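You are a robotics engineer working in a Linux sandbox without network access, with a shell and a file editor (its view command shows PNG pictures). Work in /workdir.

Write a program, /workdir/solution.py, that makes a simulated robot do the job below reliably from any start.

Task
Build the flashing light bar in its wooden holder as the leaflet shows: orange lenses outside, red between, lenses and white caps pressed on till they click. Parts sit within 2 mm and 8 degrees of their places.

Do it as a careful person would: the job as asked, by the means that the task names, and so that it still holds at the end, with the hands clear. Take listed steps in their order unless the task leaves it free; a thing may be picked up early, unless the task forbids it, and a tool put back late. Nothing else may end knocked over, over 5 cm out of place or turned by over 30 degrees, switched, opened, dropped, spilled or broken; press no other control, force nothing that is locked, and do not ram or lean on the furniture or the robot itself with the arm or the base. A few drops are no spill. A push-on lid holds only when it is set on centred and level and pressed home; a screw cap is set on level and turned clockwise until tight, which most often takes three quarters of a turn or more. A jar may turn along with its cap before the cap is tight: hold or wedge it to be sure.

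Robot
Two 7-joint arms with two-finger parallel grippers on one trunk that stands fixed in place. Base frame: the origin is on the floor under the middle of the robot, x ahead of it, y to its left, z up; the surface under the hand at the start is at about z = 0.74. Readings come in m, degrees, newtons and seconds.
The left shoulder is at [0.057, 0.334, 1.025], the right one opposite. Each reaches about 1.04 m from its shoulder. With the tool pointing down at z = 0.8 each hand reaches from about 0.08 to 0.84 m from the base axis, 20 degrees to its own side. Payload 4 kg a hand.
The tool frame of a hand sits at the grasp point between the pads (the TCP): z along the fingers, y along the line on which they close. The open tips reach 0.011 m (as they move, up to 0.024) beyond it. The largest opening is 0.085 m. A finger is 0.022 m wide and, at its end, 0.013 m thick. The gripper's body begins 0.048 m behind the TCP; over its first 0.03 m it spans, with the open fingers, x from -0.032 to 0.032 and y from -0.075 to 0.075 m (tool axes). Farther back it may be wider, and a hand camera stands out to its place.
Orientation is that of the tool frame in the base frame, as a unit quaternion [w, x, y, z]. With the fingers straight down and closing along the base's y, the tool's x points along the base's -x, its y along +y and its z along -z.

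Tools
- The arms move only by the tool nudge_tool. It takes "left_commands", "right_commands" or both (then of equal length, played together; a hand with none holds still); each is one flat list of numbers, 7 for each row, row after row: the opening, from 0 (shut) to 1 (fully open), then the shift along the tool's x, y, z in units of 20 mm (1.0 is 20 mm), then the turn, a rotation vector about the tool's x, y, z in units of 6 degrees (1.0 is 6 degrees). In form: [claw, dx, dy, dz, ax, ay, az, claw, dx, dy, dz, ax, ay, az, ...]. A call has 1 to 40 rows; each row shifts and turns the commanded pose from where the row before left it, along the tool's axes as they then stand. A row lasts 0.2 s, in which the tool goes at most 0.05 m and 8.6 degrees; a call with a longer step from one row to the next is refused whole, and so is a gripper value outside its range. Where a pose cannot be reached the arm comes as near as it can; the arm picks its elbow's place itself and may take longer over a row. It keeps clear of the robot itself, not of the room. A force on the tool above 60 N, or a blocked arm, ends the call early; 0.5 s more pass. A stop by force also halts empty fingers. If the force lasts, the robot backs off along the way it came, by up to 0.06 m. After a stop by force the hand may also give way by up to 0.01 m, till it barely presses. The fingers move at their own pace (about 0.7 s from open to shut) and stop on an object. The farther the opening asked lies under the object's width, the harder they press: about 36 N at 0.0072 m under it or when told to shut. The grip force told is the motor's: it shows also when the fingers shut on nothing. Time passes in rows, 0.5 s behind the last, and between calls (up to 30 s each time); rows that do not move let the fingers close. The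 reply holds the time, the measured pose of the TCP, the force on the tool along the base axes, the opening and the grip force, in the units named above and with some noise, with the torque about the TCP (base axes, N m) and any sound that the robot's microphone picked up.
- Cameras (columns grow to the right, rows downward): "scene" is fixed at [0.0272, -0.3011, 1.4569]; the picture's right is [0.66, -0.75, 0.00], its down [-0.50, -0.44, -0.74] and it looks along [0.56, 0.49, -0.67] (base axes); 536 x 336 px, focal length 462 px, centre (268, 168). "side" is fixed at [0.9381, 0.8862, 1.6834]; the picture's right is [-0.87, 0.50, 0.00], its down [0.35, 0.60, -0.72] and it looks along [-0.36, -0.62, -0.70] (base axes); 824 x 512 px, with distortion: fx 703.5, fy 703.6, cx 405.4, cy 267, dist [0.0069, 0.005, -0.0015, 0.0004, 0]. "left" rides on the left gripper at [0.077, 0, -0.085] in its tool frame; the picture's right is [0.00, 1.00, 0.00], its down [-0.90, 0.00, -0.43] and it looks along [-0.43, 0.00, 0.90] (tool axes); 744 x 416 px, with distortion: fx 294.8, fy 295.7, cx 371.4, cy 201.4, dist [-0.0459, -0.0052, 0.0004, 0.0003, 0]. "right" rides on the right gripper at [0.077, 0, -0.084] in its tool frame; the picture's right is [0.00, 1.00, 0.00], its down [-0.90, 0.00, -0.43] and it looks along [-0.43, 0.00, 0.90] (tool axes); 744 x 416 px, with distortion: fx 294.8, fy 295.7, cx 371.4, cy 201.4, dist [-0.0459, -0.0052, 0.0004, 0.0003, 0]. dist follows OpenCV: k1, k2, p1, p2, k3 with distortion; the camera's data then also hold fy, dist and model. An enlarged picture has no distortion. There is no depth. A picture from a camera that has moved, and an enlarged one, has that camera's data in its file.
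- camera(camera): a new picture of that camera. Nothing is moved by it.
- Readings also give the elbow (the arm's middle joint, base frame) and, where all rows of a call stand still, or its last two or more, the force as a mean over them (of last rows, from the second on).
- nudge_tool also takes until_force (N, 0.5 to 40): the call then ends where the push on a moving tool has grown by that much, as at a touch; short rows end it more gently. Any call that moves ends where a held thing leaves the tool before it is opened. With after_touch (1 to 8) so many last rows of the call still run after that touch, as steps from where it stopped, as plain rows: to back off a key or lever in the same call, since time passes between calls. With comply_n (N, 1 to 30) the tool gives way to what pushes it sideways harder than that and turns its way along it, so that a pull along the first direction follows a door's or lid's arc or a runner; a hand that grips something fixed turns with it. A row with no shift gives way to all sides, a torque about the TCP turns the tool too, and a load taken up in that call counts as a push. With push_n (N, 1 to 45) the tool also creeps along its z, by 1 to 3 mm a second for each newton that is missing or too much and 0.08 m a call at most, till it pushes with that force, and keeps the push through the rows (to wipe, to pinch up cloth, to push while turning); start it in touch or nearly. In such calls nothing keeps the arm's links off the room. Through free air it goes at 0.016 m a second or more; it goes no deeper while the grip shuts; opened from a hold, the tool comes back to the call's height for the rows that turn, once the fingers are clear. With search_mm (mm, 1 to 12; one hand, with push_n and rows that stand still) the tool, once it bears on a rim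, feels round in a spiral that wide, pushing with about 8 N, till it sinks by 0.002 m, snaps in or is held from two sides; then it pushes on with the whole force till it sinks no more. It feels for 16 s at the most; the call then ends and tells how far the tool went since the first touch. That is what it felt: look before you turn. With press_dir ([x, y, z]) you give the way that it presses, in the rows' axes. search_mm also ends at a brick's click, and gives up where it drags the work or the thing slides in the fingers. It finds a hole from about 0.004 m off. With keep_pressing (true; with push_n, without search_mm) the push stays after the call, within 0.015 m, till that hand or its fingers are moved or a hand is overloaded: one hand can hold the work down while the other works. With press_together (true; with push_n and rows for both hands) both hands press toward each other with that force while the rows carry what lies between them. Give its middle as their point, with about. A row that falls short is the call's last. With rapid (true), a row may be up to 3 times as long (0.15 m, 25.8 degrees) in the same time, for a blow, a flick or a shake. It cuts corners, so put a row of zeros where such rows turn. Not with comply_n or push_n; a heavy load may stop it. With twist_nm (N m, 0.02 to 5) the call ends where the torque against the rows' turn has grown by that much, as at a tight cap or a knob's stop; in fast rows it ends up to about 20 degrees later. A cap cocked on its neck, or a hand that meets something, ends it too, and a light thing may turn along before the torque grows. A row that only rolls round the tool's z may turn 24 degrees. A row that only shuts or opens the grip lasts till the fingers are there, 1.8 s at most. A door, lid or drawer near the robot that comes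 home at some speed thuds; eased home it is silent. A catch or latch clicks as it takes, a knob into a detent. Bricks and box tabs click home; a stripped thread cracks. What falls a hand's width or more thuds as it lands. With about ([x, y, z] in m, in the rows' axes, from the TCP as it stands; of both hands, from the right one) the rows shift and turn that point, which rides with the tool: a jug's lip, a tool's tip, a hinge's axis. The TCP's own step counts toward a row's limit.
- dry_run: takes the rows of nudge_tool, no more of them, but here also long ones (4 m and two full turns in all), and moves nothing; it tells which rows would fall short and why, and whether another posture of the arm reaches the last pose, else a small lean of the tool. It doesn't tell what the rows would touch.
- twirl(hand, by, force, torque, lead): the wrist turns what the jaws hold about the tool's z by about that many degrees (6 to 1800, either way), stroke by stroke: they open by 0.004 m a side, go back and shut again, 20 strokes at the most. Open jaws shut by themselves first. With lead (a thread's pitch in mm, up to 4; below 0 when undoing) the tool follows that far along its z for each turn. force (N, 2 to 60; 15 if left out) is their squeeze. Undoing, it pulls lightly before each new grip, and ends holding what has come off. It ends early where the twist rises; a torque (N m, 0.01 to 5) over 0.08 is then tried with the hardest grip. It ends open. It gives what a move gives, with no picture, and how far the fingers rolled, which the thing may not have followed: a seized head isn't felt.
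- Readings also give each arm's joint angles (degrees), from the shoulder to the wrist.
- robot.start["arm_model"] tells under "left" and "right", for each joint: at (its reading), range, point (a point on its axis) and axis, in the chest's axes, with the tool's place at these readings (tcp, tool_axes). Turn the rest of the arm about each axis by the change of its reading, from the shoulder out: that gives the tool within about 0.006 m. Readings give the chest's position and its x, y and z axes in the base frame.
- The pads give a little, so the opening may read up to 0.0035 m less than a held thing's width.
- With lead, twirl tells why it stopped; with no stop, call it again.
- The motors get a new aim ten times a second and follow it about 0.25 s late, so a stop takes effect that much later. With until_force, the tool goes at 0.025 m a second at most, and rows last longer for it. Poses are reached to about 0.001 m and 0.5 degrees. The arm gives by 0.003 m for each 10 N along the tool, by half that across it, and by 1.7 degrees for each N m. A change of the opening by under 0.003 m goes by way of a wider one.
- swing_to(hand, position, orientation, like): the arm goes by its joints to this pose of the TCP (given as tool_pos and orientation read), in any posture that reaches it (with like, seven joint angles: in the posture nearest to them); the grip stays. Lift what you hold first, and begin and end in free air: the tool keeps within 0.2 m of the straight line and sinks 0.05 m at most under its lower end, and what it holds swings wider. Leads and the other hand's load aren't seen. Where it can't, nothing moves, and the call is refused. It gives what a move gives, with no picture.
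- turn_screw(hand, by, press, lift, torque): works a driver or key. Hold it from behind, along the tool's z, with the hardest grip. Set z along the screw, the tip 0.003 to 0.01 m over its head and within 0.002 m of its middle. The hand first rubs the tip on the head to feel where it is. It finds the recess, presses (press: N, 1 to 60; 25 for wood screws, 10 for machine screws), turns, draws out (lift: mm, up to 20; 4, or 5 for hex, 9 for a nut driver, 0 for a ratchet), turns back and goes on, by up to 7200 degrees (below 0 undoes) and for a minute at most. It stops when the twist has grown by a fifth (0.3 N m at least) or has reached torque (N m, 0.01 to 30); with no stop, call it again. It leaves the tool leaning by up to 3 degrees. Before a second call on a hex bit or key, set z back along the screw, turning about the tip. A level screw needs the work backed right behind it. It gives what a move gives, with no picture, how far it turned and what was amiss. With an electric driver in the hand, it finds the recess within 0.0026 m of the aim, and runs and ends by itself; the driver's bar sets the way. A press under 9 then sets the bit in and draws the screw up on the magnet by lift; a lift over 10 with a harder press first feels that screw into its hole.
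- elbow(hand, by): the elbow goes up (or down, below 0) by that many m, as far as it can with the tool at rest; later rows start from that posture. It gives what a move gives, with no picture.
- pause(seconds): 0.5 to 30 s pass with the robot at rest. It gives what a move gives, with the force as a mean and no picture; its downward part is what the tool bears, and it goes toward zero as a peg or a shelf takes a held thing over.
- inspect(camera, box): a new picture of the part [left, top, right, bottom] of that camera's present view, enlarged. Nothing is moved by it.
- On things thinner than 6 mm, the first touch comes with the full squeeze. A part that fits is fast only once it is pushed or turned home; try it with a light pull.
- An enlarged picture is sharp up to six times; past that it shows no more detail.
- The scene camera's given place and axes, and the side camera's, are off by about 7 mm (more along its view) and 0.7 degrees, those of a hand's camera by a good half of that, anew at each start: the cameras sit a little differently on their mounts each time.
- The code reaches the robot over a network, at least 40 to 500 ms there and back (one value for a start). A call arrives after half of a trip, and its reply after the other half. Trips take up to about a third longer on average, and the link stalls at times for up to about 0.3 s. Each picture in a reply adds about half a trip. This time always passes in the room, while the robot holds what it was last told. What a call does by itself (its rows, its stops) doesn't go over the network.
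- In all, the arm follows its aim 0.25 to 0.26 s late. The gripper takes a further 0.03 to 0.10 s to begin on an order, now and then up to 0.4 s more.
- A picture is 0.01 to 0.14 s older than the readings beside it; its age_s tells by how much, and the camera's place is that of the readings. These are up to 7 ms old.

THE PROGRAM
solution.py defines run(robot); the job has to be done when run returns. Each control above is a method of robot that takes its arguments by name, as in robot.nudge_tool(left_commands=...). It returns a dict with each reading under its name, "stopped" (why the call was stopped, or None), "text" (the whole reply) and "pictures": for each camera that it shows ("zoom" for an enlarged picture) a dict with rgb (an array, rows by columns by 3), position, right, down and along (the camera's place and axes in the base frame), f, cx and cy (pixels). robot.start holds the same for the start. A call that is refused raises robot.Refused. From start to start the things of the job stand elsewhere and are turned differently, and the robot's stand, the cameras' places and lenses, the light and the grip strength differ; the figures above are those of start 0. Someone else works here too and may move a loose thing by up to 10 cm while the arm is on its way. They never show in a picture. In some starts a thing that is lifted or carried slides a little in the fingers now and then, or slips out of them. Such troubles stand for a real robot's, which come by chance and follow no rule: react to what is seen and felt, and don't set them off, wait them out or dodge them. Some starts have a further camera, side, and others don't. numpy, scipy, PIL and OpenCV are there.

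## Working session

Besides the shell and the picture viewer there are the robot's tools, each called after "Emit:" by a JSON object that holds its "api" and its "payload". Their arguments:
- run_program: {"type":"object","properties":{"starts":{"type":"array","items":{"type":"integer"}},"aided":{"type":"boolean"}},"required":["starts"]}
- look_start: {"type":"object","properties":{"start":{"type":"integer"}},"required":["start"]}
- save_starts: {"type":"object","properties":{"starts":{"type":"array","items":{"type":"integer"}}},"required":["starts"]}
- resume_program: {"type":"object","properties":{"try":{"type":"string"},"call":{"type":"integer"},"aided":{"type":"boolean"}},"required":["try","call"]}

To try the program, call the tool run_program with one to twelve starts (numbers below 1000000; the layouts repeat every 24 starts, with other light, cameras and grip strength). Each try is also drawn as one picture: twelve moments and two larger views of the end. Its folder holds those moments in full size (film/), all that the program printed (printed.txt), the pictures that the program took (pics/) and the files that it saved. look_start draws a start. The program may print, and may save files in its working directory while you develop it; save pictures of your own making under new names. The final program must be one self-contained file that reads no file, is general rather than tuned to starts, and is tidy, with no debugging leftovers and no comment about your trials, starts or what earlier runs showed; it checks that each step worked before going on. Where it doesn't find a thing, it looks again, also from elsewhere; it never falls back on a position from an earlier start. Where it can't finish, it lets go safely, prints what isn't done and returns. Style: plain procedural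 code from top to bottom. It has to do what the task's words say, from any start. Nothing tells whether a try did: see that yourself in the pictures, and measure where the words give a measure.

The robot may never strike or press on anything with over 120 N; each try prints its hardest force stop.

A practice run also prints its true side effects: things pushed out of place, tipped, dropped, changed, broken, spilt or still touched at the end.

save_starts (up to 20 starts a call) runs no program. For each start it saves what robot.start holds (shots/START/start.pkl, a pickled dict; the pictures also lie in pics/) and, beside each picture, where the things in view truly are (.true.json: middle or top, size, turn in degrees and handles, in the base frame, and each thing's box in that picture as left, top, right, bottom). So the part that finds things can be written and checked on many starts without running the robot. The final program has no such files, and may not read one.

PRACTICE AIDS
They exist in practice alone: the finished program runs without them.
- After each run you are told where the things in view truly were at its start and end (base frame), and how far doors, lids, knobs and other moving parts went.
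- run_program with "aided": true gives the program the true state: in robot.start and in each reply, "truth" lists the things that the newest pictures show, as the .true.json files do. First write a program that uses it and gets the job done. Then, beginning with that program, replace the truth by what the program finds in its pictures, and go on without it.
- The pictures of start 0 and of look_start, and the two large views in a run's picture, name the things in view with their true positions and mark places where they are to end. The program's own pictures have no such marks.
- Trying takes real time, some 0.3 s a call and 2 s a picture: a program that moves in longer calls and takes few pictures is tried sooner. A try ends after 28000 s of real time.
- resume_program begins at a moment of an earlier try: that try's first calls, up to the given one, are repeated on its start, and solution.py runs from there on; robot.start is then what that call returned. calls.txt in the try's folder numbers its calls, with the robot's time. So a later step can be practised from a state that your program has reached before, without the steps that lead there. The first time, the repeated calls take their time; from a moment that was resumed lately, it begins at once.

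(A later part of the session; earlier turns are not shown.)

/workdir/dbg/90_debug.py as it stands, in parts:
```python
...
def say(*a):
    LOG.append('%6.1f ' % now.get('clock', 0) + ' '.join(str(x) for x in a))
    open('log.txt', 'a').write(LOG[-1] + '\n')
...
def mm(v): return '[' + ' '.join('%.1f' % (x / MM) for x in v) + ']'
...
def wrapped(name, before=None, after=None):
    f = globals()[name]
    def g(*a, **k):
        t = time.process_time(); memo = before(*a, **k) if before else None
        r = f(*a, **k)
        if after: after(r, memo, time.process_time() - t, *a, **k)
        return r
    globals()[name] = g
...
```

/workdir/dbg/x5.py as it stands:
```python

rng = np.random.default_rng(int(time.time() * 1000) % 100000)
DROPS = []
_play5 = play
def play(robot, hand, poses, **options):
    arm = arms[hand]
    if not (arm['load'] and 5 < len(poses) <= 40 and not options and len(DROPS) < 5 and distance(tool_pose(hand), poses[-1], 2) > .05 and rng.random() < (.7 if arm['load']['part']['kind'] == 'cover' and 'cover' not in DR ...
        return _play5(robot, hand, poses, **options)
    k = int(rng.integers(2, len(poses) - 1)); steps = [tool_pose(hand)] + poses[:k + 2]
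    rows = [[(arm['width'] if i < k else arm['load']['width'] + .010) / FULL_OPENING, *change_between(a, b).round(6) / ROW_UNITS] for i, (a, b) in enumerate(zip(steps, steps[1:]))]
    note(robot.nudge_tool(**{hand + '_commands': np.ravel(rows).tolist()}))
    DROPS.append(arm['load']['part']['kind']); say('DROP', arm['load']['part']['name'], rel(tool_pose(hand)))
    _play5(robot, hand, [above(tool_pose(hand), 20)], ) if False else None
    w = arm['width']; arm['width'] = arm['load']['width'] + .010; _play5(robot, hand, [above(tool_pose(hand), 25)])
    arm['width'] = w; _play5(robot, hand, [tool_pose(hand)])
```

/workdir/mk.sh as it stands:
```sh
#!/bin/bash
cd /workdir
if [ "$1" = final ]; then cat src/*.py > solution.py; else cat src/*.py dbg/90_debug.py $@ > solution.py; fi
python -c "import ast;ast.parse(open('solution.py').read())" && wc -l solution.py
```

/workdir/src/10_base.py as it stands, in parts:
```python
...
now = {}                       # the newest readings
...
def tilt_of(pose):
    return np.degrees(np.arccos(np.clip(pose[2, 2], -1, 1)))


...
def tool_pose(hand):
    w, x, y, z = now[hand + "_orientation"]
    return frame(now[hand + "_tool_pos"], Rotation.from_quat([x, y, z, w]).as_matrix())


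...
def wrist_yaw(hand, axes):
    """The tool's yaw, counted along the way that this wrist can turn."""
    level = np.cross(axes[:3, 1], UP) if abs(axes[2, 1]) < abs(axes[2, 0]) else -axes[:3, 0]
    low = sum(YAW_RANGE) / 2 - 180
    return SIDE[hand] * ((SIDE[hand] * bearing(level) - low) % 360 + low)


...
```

Emit:
{"api": "resume_program", "payload": {"try": "041_start240", "call": 118}}

```text
start 240: the program ran to its end; ended at 353 s after 8 calls; force stops 0; side effects: none; picture: runs/051_start240/film.png
truly, at the start (base frame, m): flasher unit middle [0.513, -0.011, 0.743], turned 75.0 degrees; flasher unit middle [0.511, 0.308, 0.743], turned 83.0 degrees; flasher unit middle [0.579, 0.31, 0.743], turned -54.0 degrees; flasher unit middle [0.689, 0.218, 0.743], turned -155.0 degrees; black front cover middle [0.674, 0.064, 0.748], turned 83.0 degrees; white post cap middle [0.519, 0.255, 0.747], turned -63.0 degrees; white post cap middle [0.552, 0.267, 0.747], turned -91.0 degrees; orange lens middle [0.461, -0.085, 0.75], turned -69.0 degrees; red lens middle [0.436, 0.006, 0.75], turned -78.0 degrees; red lens middle [0.638, -0.157, 0.75], turned -104.0 degrees; orange lens middle [0.541, -0.137, 0.75], turned -85.0 degrees; red signal lamp middle [0.44, 0.41, 0.752], turned -89.0 degrees; teal round cell middle [0.5, 0.395, 0.751], turned -90.0 degrees; teal round cell middle [0.55, 0.395, 0.751], turned -90.0 degrees; green signal lamp middle [0.44, 0.46, 0.752], turned -85.0 degrees; yellow t-shirt middle [0.529, -0.375, 0.778]
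truly, at the end (base frame, m): flasher unit middle [0.505, -0.035, 0.743], turned -3.0 degrees; flasher unit middle [0.575, 0.08, 0.757], turned -90.0 degrees; flasher unit middle [0.576, 0.127, 0.757], turned -89.0 degrees; flasher unit middle [0.575, 0.031, 0.757], turned -90.0 degrees; black front cover middle [0.67, 0.009, 0.748], turned 83.0 degrees; white post cap middle [0.519, 0.255, 0.747], turned -63.0 degrees; white post cap middle [0.552, 0.267, 0.747], turned -91.0 degrees; orange lens middle [0.461, -0.085, 0.75], turned -69.0 degrees; red lens middle [0.436, 0.006, 0.75], turned -78.0 degrees; red lens middle [0.638, -0.157, 0.75], turned -104.0 degrees; orange lens middle [0.541, -0.137, 0.75], turned -85.0 degrees; red signal lamp middle [0.44, 0.41, 0.752], turned -89.0 degrees; yellow t-shirt middle [0.529, -0.375, 0.778]; green signal lamp middle [0.44, 0.46, 0.752], turned -85.0 degrees; blue relay middle [0.447, 0.512, 0.758], turned -95.0 degrees; teal round cell middle [0.5, 0.395, 0.751], turned -90.0 degrees
start 312.6 [0.479, -0.034, 0.782] E [0.04, -0.04, 1.23] [94.0, 60.0, 50.0, 114.0, -7.0, -1.0, -63.0] stopped in row 2 (left hand): the arm was blocked (arm near the robot's body); the command []
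  move 317.4 [0.433, -0.032, 0.827] E [0.08, 0.04, 1.32] [86.0, 44.0, 28.0, 118.0, -97.0, -23.0, 32.0]  []
back 317.4 [0.433, -0.032, 0.827] E [0.08, 0.04, 1.32] [86.0, 44.0, 28.0, 118.0, -97.0, -23.0, 32.0]  []
  move 323.5 [0.421, 0.286, 0.989] E [0.39, 0.57, 1.15] [-33.0, 74.0, -131.0, 116.0, -111.0, -117.0, 175.0]  []
  move 339.3 [0.5, -0.035, 0.843] E [0.29, 0.13, 1.32] [42.0, 46.0, 4.0, 76.0, -4.0, 59.0, -37.0]  []
go 339.3 [0.5, -0.035, 0.843] E [0.29, 0.13, 1.32] [42.0, 46.0, 4.0, 76.0, -4.0, 59.0, -37.0]  []
  move 341.4 [0.499, -0.034, 0.791] E [0.31, 0.12, 1.29] [42.0, 50.0, 4.0, 78.0, -4.0, 52.0, -37.0]  []
go 341.4 [0.499, -0.034, 0.791] E [0.31, 0.12, 1.29] [42.0, 50.0, 4.0, 78.0, -4.0, 52.0, -37.0]  []
  move 345.9 [0.575, -0.018, 0.799] E [0.38, 0.18, 1.26] [26.0, 57.0, -17.0, 63.0, 17.0, 62.0, 46.0]  []
go 345.9 [0.575, -0.018, 0.799] E [0.38, 0.18, 1.26] [26.0, 57.0, -17.0, 63.0, 17.0, 62.0, 46.0]  []
  move 350.6 [0.42, 0.414, 1.006] E [0.13, 0.39, 1.44] [-35.0, 13.0, -27.0, 101.0, 6.0, 68.0, 126.0]  []
park 350.6 [0.42, 0.414, 1.006] E [0.13, 0.39, 1.44] [-35.0, 13.0, -27.0, 101.0, 6.0, 68.0, 126.0]  []
swing 352.4 [0.418, 0.414, 1.004] E [0.13, 0.39, 1.43] [-35.0, 13.0, -27.0, 102.0, 6.0, 67.0, 127.0]  []
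```

```bash
cd /workdir && cat > dbg/x11.py <<'EOF'

def _play11(r, m, t, robot, hand, poses, **k):
    J = now[hand + '_joint angles']
    if abs(J[4]) > 70 or J[5] < 10 or abs(J[6]) > 165:
        say('    JOINTS', hand, 'at', mm(tool_pose(hand)[:3, 3]), 'yaw %.0f lean %.0f' % (wrist_yaw(hand, tool_pose(hand)), 180 - tilt_of(tool_pose(hand))), J)
wrapped('play', None, _play11)
_survey11 = survey
SURVEYS = []
def survey(*a, **k):
    SURVEYS.append(1)
    if len(SURVEYS) > 75: raise RuntimeError('too many surveys')
    return _survey11(*a, **k)
EOF
./mk.sh dbg/x5.py dbg/x11.py
```

```text
1702 solution.py
```

Emit:
{"api": "run_program", "payload": {"starts": [300,301,302,303,304,305,306,307], "aided": true}}

```text
start 300: the program ran to its end; ended at 791 s after 325 calls; force stops 0; side effects: none; picture: runs/052_start300/film.png
truly, at the start (base frame, m): flasher unit middle [0.553, 0.279, 0.743], turned 120.0 degrees; flasher unit middle [0.618, -0.088, 0.745], turned 138.0 degrees; flasher unit middle [0.728, 0.164, 0.743], turned 82.0 degrees; flasher unit middle [0.768, 0.103, 0.743], turned -139.0 degrees; black front cover middle [0.792, -0.053, 0.748], turned 86.0 degrees; white post cap middle [0.701, 0.236, 0.747], turned -64.0 degrees; white post cap middle [0.747, 0.243, 0.747], turned -27.0 degrees; orange lens middle [0.523, -0.143, 0.75], turned -88.0 degrees; red lens middle [0.556, -0.083, 0.75], turned -104.0 degrees; red lens middle [0.631, -0.163, 0.75], turned 47.0 degrees; orange lens middle [0.567, -0.204, 0.75], turned -94.0 degrees; red signal lamp middle [0.54, 0.36, 0.752], turned -89.0 degrees; green signal lamp middle [0.54, 0.41, 0.752], turned -85.0 degrees; teal round cell middle [0.6, 0.345, 0.751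], turned -90.0 degrees; blue relay middle [0.547, 0.462, 0.758], turned -95.0 degrees; teal round cell middle [0.65, 0.345, 0.751], turned -90.0 degrees
truly, at the end (base frame, m): flasher unit middle [0.676, 0.077, 0.757], turned -90.0 degrees; flasher unit middle [0.676, -0.067, 0.757], turned -90.0 degrees; flasher unit middle [0.676, 0.03, 0.757], turned -90.0 degrees; flasher unit middle [0.676, -0.019, 0.757], turned -90.0 degrees; black front cover middle [0.676, 0.006, 0.762], turned 90.0 degrees; white post cap middle [0.676, 0.108, 0.777], turned -64.0 degrees; white post cap middle [0.676, -0.098, 0.777], turned -57.0 degrees; orange lens middle [0.676, 0.078, 0.774], turned -177.0 degrees; red lens middle [0.676, -0.018, 0.774], turned -106.0 degrees; red lens middle [0.676, 0.03, 0.774], turned 45.0 degrees; orange lens middle [0.676, -0.066, 0.774], turned -97.0 degrees; grey back plate middle [0.676, 0.005, 0.763], turned -90.0 degrees; yellow t-shirt middle [0.629, -0.425, 0.778]; spacer sleeve middle [0.73, 0.308, 0.756], turned -90.0 degrees; teal round cell middle [0.65, 0.345, 0.751], turned -90.0 degrees; teal round cell middle [0.6, 0.345, 0.751], turned -90.0 degrees
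786 The light bar is built.
791 verdict GOOD

start 301: the program ran to its end; ended at 719 s after 306 calls; force stops 0; side effects: none; picture: runs/052_start301/film.png
truly, at the start (base frame, m): flasher unit middle [0.7, 0.172, 0.743], turned -42.0 degrees; flasher unit middle [0.643, 0.151, 0.743], turned -106.0 degrees; flasher unit middle [0.537, 0.246, 0.743], turned 39.0 degrees; flasher unit middle [0.495, 0.162, 0.745], turned -7.0 degrees; black front cover middle [0.715, -0.06, 0.748], turned -86.0 degrees; white post cap middle [0.546, 0.171, 0.747], turned -115.0 degrees; white post cap middle [0.752, 0.088, 0.747], turned -109.0 degrees; orange lens middle [0.458, -0.112, 0.75], turned -117.0 degrees; red lens middle [0.443, -0.013, 0.75], turned 132.0 degrees; red lens middle [0.547, -0.158, 0.75], turned -98.0 degrees; orange lens middle [0.437, -0.19, 0.75], turned -69.0 degrees; teal round cell middle [0.5, 0.345, 0.751], turned -90.0 degrees; red signal lamp middle [0.44, 0.36, 0.752], turned -89.0 degrees; teal round cell middle [0.55, 0.345, 0.751], turned -90.0 degrees; green signal lamp middle [0.44, 0.41, 0.752], turned -85.0 degrees; spacer sleeve middle [0.63, 0.308, 0.756], turned -90.0 degrees
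truly, at the end (base frame, m): flasher unit middle [0.576, -0.066, 0.757], turned -90.0 degrees; flasher unit middle [0.576, -0.019, 0.757], turned -90.0 degrees; flasher unit middle [0.575, 0.078, 0.757], turned -91.0 degrees; flasher unit middle [0.575, 0.03, 0.757], turned -90.0 degrees; black front cover middle [0.575, 0.005, 0.762], turned -90.0 degrees; white post cap middle [0.576, 0.108, 0.777], turned -117.0 degrees; white post cap middle [0.575, -0.098, 0.777], turned -49.0 degrees; orange lens middle [0.575, 0.077, 0.774], turned -115.0 degrees; red lens middle [0.575, 0.029, 0.774], turned 177.0 degrees; red lens middle [0.575, -0.019, 0.774], turned -98.0 degrees; orange lens middle [0.575, -0.067, 0.774], turned -11.0 degrees; grey back plate middle [0.575, 0.005, 0.763], turned -90.0 degrees; yellow t-shirt middle [0.529, -0.425, 0.778]; spacer sleeve middle [0.63, 0.308, 0.756], turned -90.0 degrees; grey basket middle [0.62, -0.43, 0.77], turned -90.0 degrees; teal round cell middle [0.55, 0.345, 0.751], turned -90.0 degrees
714 The light bar is built.
718 verdict GOOD

start 302: the program ran to its end; ended at 2755 s after 895 calls; force stops 0; side effects: none; picture: runs/052_start302/film.png
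truly, at the start (base frame, m): flasher unit middle [0.557, -0.005, 0.743], turned 29.0 degrees; flasher unit middle [0.775, 0.228, 0.743], turned -8.0 degrees; flasher unit middle [0.713, 0.216, 0.743], turned -133.0 degrees; flasher unit middle [0.645, 0.276, 0.743], turned 127.0 degrees; black front cover middle [0.809, 0.031, 0.748], turned -91.0 degrees; white post cap middle [0.65, 0.219, 0.747], turned 40.0 degrees; white post cap middle [0.747, 0.169, 0.747], turned -146.0 degrees; orange lens middle [0.54, -0.14, 0.75], turned -101.0 degrees; red lens middle [0.568, -0.06, 0.75], turned -83.0 degrees; red lens middle [0.726, -0.2, 0.75], turned -73.0 degrees; orange lens middle [0.573, -0.21, 0.75], turned -98.0 degrees; red signal lamp middle [0.54, 0.36, 0.752], turned -89.0 degrees; teal round cell middle [0.6, 0.345, 0.751], turned -90.0 degrees; yellow t-shirt middle [0.629, -0.425, 0.778]; teal round cell middle [0.65, 0.345, 0.751], turned -90.0 degrees; green signal lamp middle [0.54, 0.41, 0.752], turned -85.0 degrees
truly, at the end (base frame, m): flasher unit middle [0.676, -0.019, 0.757], turned -90.0 degrees; flasher unit middle [0.676, -0.067, 0.757], turned -90.0 degrees; flasher unit middle [0.676, 0.077, 0.757], turned -90.0 degrees; flasher unit middle [0.676, 0.03, 0.757], turned -90.0 degrees; black front cover middle [0.675, 0.005, 0.762], turned -90.0 degrees; white post cap middle [0.676, 0.108, 0.777], turned 39.0 degrees; white post cap middle [0.668, 0.021, 0.768], turned -171.0 degrees; orange lens middle [0.54, -0.14, 0.75], turned -101.0 degrees; red lens middle [0.568, -0.06, 0.75], turned -83.0 degrees; red lens middle [0.726, -0.2, 0.75], turned -73.0 degrees; orange lens middle [0.573, -0.21, 0.75], turned -98.0 degrees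; grey back plate middle [0.676, 0.005, 0.763], turned -90.0 degrees; yellow t-shirt middle [0.629, -0.425, 0.778]; spacer sleeve middle [0.73, 0.308, 0.756], turned -90.0 degrees; teal round cell middle [0.65, 0.345, 0.751], turned -90.0 degrees; teal round cell middle [0.6, 0.345, 0.751], turned -90.0 degrees
2750 Not done: cap, orange lens, red lens, red lens, orange lens
2755 verdict [('cap', 104), ('orange lens', -72), ('red lens', -24), ('red lens', 24), ('orange lens', 72)]

start 303: the program ran to its end; ended at 1266 s after 557 calls; force stops 0; side effects: none; picture: runs/052_start303/film.png
truly, at the start (base frame, m): flasher unit middle [0.731, -0.039, 0.743], turned -78.0 degrees; flasher unit middle [0.473, -0.042, 0.743], turned -52.0 degrees; flasher unit middle [0.536, 0.155, 0.743], turned 170.0 degrees; flasher unit middle [0.505, 0.053, 0.753], turned -27.0 degrees; black front cover middle [0.754, -0.214, 0.748], turned -68.0 degrees; white post cap middle [0.736, 0.07, 0.747], turned -117.0 degrees; white post cap middle [0.665, 0.082, 0.747], turned -87.0 degrees; orange lens middle [0.489, -0.194, 0.75], turned -78.0 degrees; red lens middle [0.51, -0.122, 0.75], turned -172.0 degrees; red lens middle [0.606, -0.302, 0.75], turned -172.0 degrees; orange lens middle [0.495, -0.293, 0.75], turned -102.0 degrees; red signal lamp middle [0.49, 0.26, 0.752], turned -89.0 degrees; teal round cell middle [0.55, 0.245, 0.751], turned -90.0 degrees; green signal lamp middle [0.49, 0.31, 0.752], turned -85.0 degrees; teal round cell middle [0.6, 0.245, 0.751], turned -90.0 degrees; grey back plate middle [0.625, -0.095, 0.763], turned -90.0 degrees
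truly, at the end (base frame, m): flasher unit middle [0.625, -0.167, 0.757], turned -90.0 degrees; flasher unit middle [0.626, -0.119, 0.757], turned -90.0 degrees; flasher unit middle [0.625, -0.071, 0.757], turned -90.0 degrees; flasher unit middle [0.626, -0.023, 0.757], turned -90.0 degrees; black front cover middle [0.626, -0.094, 0.762], turned -90.0 degrees; white post cap middle [0.626, -0.198, 0.777], turned -118.0 degrees; white post cap middle [0.626, 0.008, 0.777], turned -86.0 degrees; orange lens middle [0.626, -0.166, 0.774], turned -14.0 degrees; red lens middle [0.626, -0.118, 0.774], turned -172.0 degrees; red lens middle [0.626, -0.07, 0.774], turned -100.0 degrees; orange lens middle [0.626, -0.022, 0.774], turned 45.0 degrees; grey back plate middle [0.626, -0.095, 0.763], turned -90.0 degrees; blue relay middle [0.497, 0.362, 0.758], turned -95.0 degrees; yellow fuse carrier middle [0.497, 0.41, 0.752], turned -86.0 degrees; brown probe block middle [0.497, 0.455, 0.752], turned -92.0 degrees; green signal lamp middle [0.49, 0.31, 0.752], turned -85.0 degrees
1262 The light bar is built.
1266 verdict GOOD

start 304: the program ran to its end; ended at 1121 s after 458 calls; force stops 0; side effects: none; picture: runs/052_start304/film.png
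truly, at the start (base frame, m): flasher unit middle [0.732, 0.076, 0.743], turned 0.0 degrees; flasher unit middle [0.647, 0.193, 0.743], turned -115.0 degrees; flasher unit middle [0.474, 0.091, 0.743], turned -151.0 degrees; flasher unit middle [0.589, 0.254, 0.743], turned -70.0 degrees; black front cover middle [0.718, -0.125, 0.748], turned 91.0 degrees; white post cap middle [0.604, 0.192, 0.747], turned -97.0 degrees; white post cap middle [0.725, 0.142, 0.747], turned -56.0 degrees; orange lens middle [0.517, -0.122, 0.75], turned 127.0 degrees; red lens middle [0.478, -0.053, 0.75], turned -91.0 degrees; red lens middle [0.582, -0.198, 0.75], turned -105.0 degrees; orange lens middle [0.483, -0.211, 0.75], turned -105.0 degrees; yellow t-shirt middle [0.579, -0.425, 0.778]; teal round cell middle [0.55, 0.345, 0.751], turned -90.0 degrees; red signal lamp middle [0.49, 0.36, 0.752], turned -89.0 degrees; teal round cell middle [0.6, 0.345, 0.751], turned -90.0 degrees; spacer sleeve middle [0.68, 0.308, 0.756], turned -90.0 degrees
truly, at the end (base frame, m): flasher unit middle [0.625, -0.019, 0.757], turned -90.0 degrees; flasher unit middle [0.626, 0.029, 0.757], turned -90.0 degrees; flasher unit middle [0.625, -0.067, 0.757], turned -90.0 degrees; flasher unit middle [0.626, 0.077, 0.757], turned -90.0 degrees; black front cover middle [0.626, 0.006, 0.762], turned 90.0 degrees; white post cap middle [0.626, 0.108, 0.777], turned -100.0 degrees; white post cap middle [0.625, -0.098, 0.777], turned -56.0 degrees; orange lens middle [0.626, -0.066, 0.774], turned 128.0 degrees; red lens middle [0.626, 0.03, 0.774], turned -80.0 degrees; red lens middle [0.626, -0.018, 0.774], turned -106.0 degrees; orange lens middle [0.626, 0.078, 0.774], turned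 -92.0 degrees; grey back plate middle [0.625, 0.005, 0.763], turned -90.0 degrees; yellow t-shirt middle [0.579, -0.425, 0.778]; spacer sleeve middle [0.68, 0.308, 0.756], turned -90.0 degrees; teal round cell middle [0.6, 0.345, 0.751], turned -90.0 degrees; teal round cell middle [0.55, 0.345, 0.751], turned -90.0 degrees
1117 The light bar is built.
1121 verdict GOOD

start 305: the program ran to its end; ended at 702 s after 309 calls; force stops 0; side effects: none; picture: runs/052_start305/film.png
truly, at the start (base frame, m): flasher unit middle [0.644, 0.205, 0.743], turned 144.0 degrees; flasher unit middle [0.506, 0.063, 0.743], turned -18.0 degrees; flasher unit middle [0.686, 0.303, 0.743], turned 172.0 degrees; flasher unit middle [0.813, -0.137, 0.743], turned 99.0 degrees; black front cover middle [0.821, 0.018, 0.748], turned 100.0 degrees; white post cap middle [0.749, 0.141, 0.747], turned -116.0 degrees; white post cap middle [0.75, 0.253, 0.747], turned -80.0 degrees; orange lens middle [0.577, -0.084, 0.75], turned -100.0 degrees; red lens middle [0.527, -0.009, 0.75], turned -101.0 degrees; red lens middle [0.641, -0.113, 0.75], turned -95.0 degrees; orange lens middle [0.563, -0.158, 0.75], turned 137.0 degrees; red signal lamp middle [0.54, 0.41, 0.752], turned -89.0 degrees; teal round cell middle [0.6, 0.395, 0.751], turned -90.0 degrees; green signal lamp middle [0.54, 0.46, 0.752], turned -85.0 degrees; teal round cell middle [0.65, 0.395, 0.751], turned -90.0 degrees; grey back plate middle [0.675, 0.055, 0.763], turned -90.0 degrees
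truly, at the end (base frame, m): flasher unit middle [0.675, 0.03, 0.757], turned -90.0 degrees; flasher unit middle [0.675, 0.079, 0.757], turned -90.0 degrees; flasher unit middle [0.675, 0.127, 0.757], turned -90.0 degrees; flasher unit middle [0.676, -0.017, 0.757], turned -90.0 degrees; black front cover middle [0.675, 0.055, 0.762], turned 90.0 degrees; white post cap middle [0.675, -0.048, 0.777], turned -117.0 degrees; white post cap middle [0.675, 0.158, 0.777], turned -80.0 degrees; orange lens middle [0.675, 0.127, 0.774], turned -104.0 degrees; red lens middle [0.675, 0.079, 0.774], turned 179.0 degrees; red lens middle [0.675, 0.031, 0.774], turned -93.0 degrees; orange lens middle [0.675, -0.017, 0.774], turned 134.0 degrees; grey back plate middle [0.675, 0.055, 0.763], turned -90.0 degrees; yellow t-shirt middle [0.629, -0.375, 0.778]; spacer sleeve middle [0.73, 0.358, 0.756], turned -90.0 degrees; teal round cell middle [0.65, 0.395, 0.751], turned -90.0 degrees; teal round cell middle [0.6, 0.395, 0.751], turned -90.0 degrees
698 The light bar is built.
702 verdict GOOD

start 306: the program ran to its end; ended at 1969 s after 543 calls; force stops 0; side effects: none; picture: runs/052_start306/film.png
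truly, at the start (base frame, m): flasher unit middle [0.705, 0.2, 0.743], turned 134.0 degrees; flasher unit middle [0.438, 0.103, 0.743], turned -161.0 degrees; flasher unit middle [0.498, 0.123, 0.747], turned -86.0 degrees; flasher unit middle [0.712, 0.11, 0.743], turned -103.0 degrees; black front cover middle [0.709, -0.051, 0.748], turned -89.0 degrees; white post cap middle [0.574, 0.235, 0.747], turned -69.0 degrees; white post cap middle [0.775, 0.083, 0.747], turned -110.0 degrees; orange lens middle [0.487, -0.125, 0.75], turned 27.0 degrees; red lens middle [0.509, -0.052, 0.75], turned -113.0 degrees; red lens middle [0.584, -0.163, 0.75], turned -112.0 degrees; orange lens middle [0.507, -0.209, 0.75], turned -132.0 degrees; yellow t-shirt middle [0.579, -0.425, 0.778]; grey back plate middle [0.625, 0.005, 0.763], turned -90.0 degrees; red signal lamp middle [0.49, 0.36, 0.752], turned -89.0 degrees; teal round cell middle [0.55, 0.345, 0.751], turned -90.0 degrees; grey basket middle [0.67, -0.43, 0.77], turned -90.0 degrees
truly, at the end (base frame, m): flasher unit middle [0.625, -0.019, 0.757], turned -90.0 degrees; flasher unit middle [0.625, -0.067, 0.757], turned -90.0 degrees; flasher unit middle [0.625, 0.029, 0.757], turned -90.0 degrees; flasher unit middle [0.625, 0.077, 0.757], turned -90.0 degrees; black front cover middle [0.625, 0.005, 0.762], turned -90.0 degrees; white post cap middle [0.625, 0.108, 0.777], turned -69.0 degrees; white post cap middle [0.576, -0.265, 0.746], turned 91.0 degrees; orange lens middle [0.487, -0.125, 0.75], turned 27.0 degrees; red lens middle [0.509, -0.052, 0.75], turned -113.0 degrees; red lens middle [0.584, -0.163, 0.75], turned -112.0 degrees; orange lens middle [0.507, -0.209, 0.75], turned -132.0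 degrees; blue t-shirt middle [0.77, -0.433, 0.778]; blue relay middle [0.497, 0.462, 0.758], turned -95.0 degrees; green signal lamp middle [0.49, 0.41, 0.752], turned -85.0 degrees; red signal lamp middle [0.49, 0.36, 0.752], turned -89.0 degrees; grey basket middle [0.67, -0.43, 0.77], turned -90.0 degrees
1968 Traceback (most recent call last):
  File "solution.py", line 1668, in run
    _run(robot)
    ~~~~^^^^^^^
  File "solution.py", line 1582, in run
    built = build(robot, steps)
  File "solution.py", line 1561, in build
    elif tries_left > 2 and not advance(robot, empty):
                                ~~~~~~~^^^^^^^^^^^^^^
  File "solution.py", line 1524, in advance
    wanted = next_parts(robot, seats)
  File "solution.py", line 1431, in next_parts
    search(robot, seats[0]["name"].split()[-1], lambda: len(trusted()) >= len(seats))
    ~~~~~~^^^^^^^^^^^^^^^^^^^^^^^^^^^^^^^^^^^^^^^^^^^^^^^^^^^^^^^^^^^^^^^^^^^^^^^^^^^
  File "solution.py", line 946, in search
    view = survey(robot, "left" if spot[1] > 0 else "right", on_table(spot), yaw)
  File "solution.py", line 1701, in survey
    if len(SURVEYS) > 75: raise RuntimeError('too many surveys')
                          ^^^^^^^^^^^^^^^^^^^^^^^^^^^^^^^^^^^^^^
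RuntimeError: too many surveys

start 307: the program ran to its end; ended at 1596 s after 477 calls; force stops 0; side effects: none; picture: runs/052_start307/film.png
truly, at the start (base frame, m): flasher unit middle [0.615, 0.037, 0.743], turned -91.0 degrees; flasher unit middle [0.636, 0.161, 0.743], turned -145.0 degrees; flasher unit middle [0.53, -0.056, 0.743], turned -82.0 degrees; flasher unit middle [0.749, -0.145, 0.743], turned 70.0 degrees; black front cover middle [0.83, -0.068, 0.748], turned -102.0 degrees; white post cap middle [0.757, 0.031, 0.747], turned -105.0 degrees; white post cap middle [0.691, 0.143, 0.747], turned -69.0 degrees; orange lens middle [0.588, -0.19, 0.75], turned -79.0 degrees; red lens middle [0.564, -0.118, 0.75], turned 66.0 degrees; red lens middle [0.691, -0.274, 0.75], turned 6.0 degrees; orange lens middle [0.597, -0.282, 0.75], turned -84.0 degrees; red signal lamp middle [0.54, 0.26, 0.752], turned -89.0 degrees; green signal lamp middle [0.54, 0.31, 0.752], turned -85.0 degrees; teal round cell middle [0.6, 0.245, 0.751], turned -90.0 degrees; blue relay middle [0.547, 0.362, 0.758], turned -95.0 degrees; teal round cell middle [0.65, 0.245, 0.751], turned -90.0 degrees
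truly, at the end (base frame, m): flasher unit middle [0.676, -0.167, 0.757], turned -90.0 degrees; flasher unit middle [0.676, -0.118, 0.757], turned -90.0 degrees; flasher unit middle [0.676, -0.07, 0.757], turned -89.0 degrees; flasher unit middle [0.676, -0.022, 0.757], turned -90.0 degrees; black front cover middle [0.676, -0.095, 0.762], turned -90.0 degrees; white post cap middle [0.757, 0.031, 0.747], turned -105.0 degrees; white post cap middle [0.691, 0.143, 0.747], turned -69.0 degrees; orange lens middle [0.588, -0.19, 0.75], turned -79.0 degrees; red lens middle [0.564, -0.118, 0.75], turned 66.0 degrees; red lens middle [0.691, -0.274, 0.75], turned 6.0 degrees; orange lens middle [0.597, -0.282, 0.75], turned -84.0 degrees; grey back plate middle [0.676, -0.095, 0.763], turned -90.0 degrees; blue relay middle [0.547, 0.362, 0.758], turned -95.0 degrees; yellow fuse carrier middle [0.547, 0.41, 0.752], turned -86.0 degrees; brown probe block middle [0.547, 0.455, 0.752], turned -92.0 degrees; green signal lamp middle [0.54, 0.31, 0.752], turned -85.0 degrees
1592 Not done: cover, cap, cap, orange lens, red lens, red lens, orange lens
1596 verdict [('cap', -104), ('cap', 104), ('orange lens', -72), ('red lens', -24), ('red lens', 24), ('orange lens', 72)]
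```

```bash
cd /workdir && ls && cat mk.sh ev.sh lg.sh e2.sh && wc -l src/*.py && ls runs | tail -30
```

```text
ba0.py
ba1.py
c1.py
c2.py
c3.py
collect.py
d1.py
dbg
dev.py
devlib.py
e1.py
e2.py
e2.sh
e3.py
e4.py
e5.py
e6.py
e7.py
ed.py
ev.sh
f1.py
f2.py
f3.py
f4.py
f5.py
f6.py
g1.py
g2.py
g3.py
g4.py
g5.py
h1.py
h2.py
h3.py
h4.py
lg.sh
m1.py
m2.py
mk.sh
mont.py
p1.py
p2.py
pics
pl.py
pv.py
runs
s1.py
shots
solution.py
src
start0
sv.py
t1.py
t10.py
t11.py
t12.py
t13.py
t14.py
t15.py
t16.py
t17.py
t18.py
t19.py
t2.py
t20.py
t21.py
t22.py
t23.py
t24.py
t25.py
t26.py
t27.py
t28.py
t29.py
t3.py
t30.py
t4.py
t5.py
t6.py
t7.py
t8.py
t9.py
tmp
tp.py
tr.py
#!/bin/bash
cd /workdir
if [ "$1" = final ]; then cat src/*.py > solution.py; else cat src/*.py dbg/90_debug.py $@ > solution.py; fi
python -c "import ast;ast.parse(open('solution.py').read())" && wc -l solution.py
#!/bin/bash
# ev.sh run : the main events
grep "DROP\|>>>\|WIPE\|HAND OVER\|  plate \|TRUE tilted\|PRESS\|blocked\|force on" /workdir/runs/$1/log.txt | sed 's/^ *//; s/  */ /g' | cut -c1-${2:-130} | head -${3:-40}
#!/bin/bash
# lg.sh run from to
grep -v "find.*\[\]" /workdir/runs/$1/log.txt | awk -v a=$2 -v b=$3 '$1>=a && $1<=b' | grep -v "  plan " | sed -e "s/heard None//; s/{'until_force': 4}/feel/; s/ \[\]$//; s/stopped in row \([0-9]*\) (\?[a-z ]*)\?:\?/STOP\1/; s/; the comm.*//; s/play left/L/; s/play right/R/; s/^ *//; s/  */ /g" | cut -c1-${4:-150}
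#!/bin/bash
for d in runs/$1_start*; do echo "== $d"; ./ev.sh ${d#runs/} 200 200 | sed 's/>>> Trouble: //; s/the fingers did not close.*/NOCLOSE/; s/the fingers met.*/MET/; s/the \(.*\) slipped.*/slip \1/; s/WIPE flasher/WIPE/; s/plate True/P+/; s/ \(left\|right\) yaw.*//; s/TRUE tilted.*\] .* /T/' | awk '{$1=int($1); print}' | tr '\n' ';' | cut -c1-${2:-900}; echo; done
  308 src/10_base.py
  149 src/20_outline.py
  281 src/30_finding.py
  209 src/40_stock.py
  238 src/50_planning.py
  404 src/60_assembly.py
 1589 total
041_start241
041_start242
041_start243
041_start244
041_start245
041_start246
041_start247
041_start248
041_start249
041_start250
041_start251
042_start240
043_start240
044_start240
044_start264
045_start240
046_start240
047_start240
048_start19
049_start240
050_start240
051_start240
052_start300
052_start301
052_start302
052_start303
052_start304
052_start305
052_start306
052_start307
```

```bash
cd /workdir && ./ev.sh 052_start307 170 90
```

```text
121.5 DROP flasher [-71.0 145.6 54.6]
123.2 >>> Trouble: the flasher slipped out of the fingers
131.9 plate True
609.4 DROP flasher [-139.7 -71.3 44.6]
611.2 >>> Trouble: the flasher slipped out of the fingers
621.1 plate True
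1164.8 >>> Trouble: the flasher is not where it was seen
1169.3 plate True
1442.0 WIPE cover [153.4 26.4 -0.9] right yaw -15 [-23.6 -8.1 0.0]
1492.5 DROP cover [-0.1 -0.3 77.9]
1494.5 >>> Trouble: the cover slipped out of the fingers
1587.8 plate False
1587.8 >>> Trouble: the back plate does not lie in the holder
1592.2 >>> Not done: cover, cap, cap, orange lens, red lens, red lens, orange lens
1596.0 >>> verdict [('cap', -104), ('cap', 104), ('orange lens', -72), ('red lens', -24), ('red lens', 24), ('orange lens', 72)]
```

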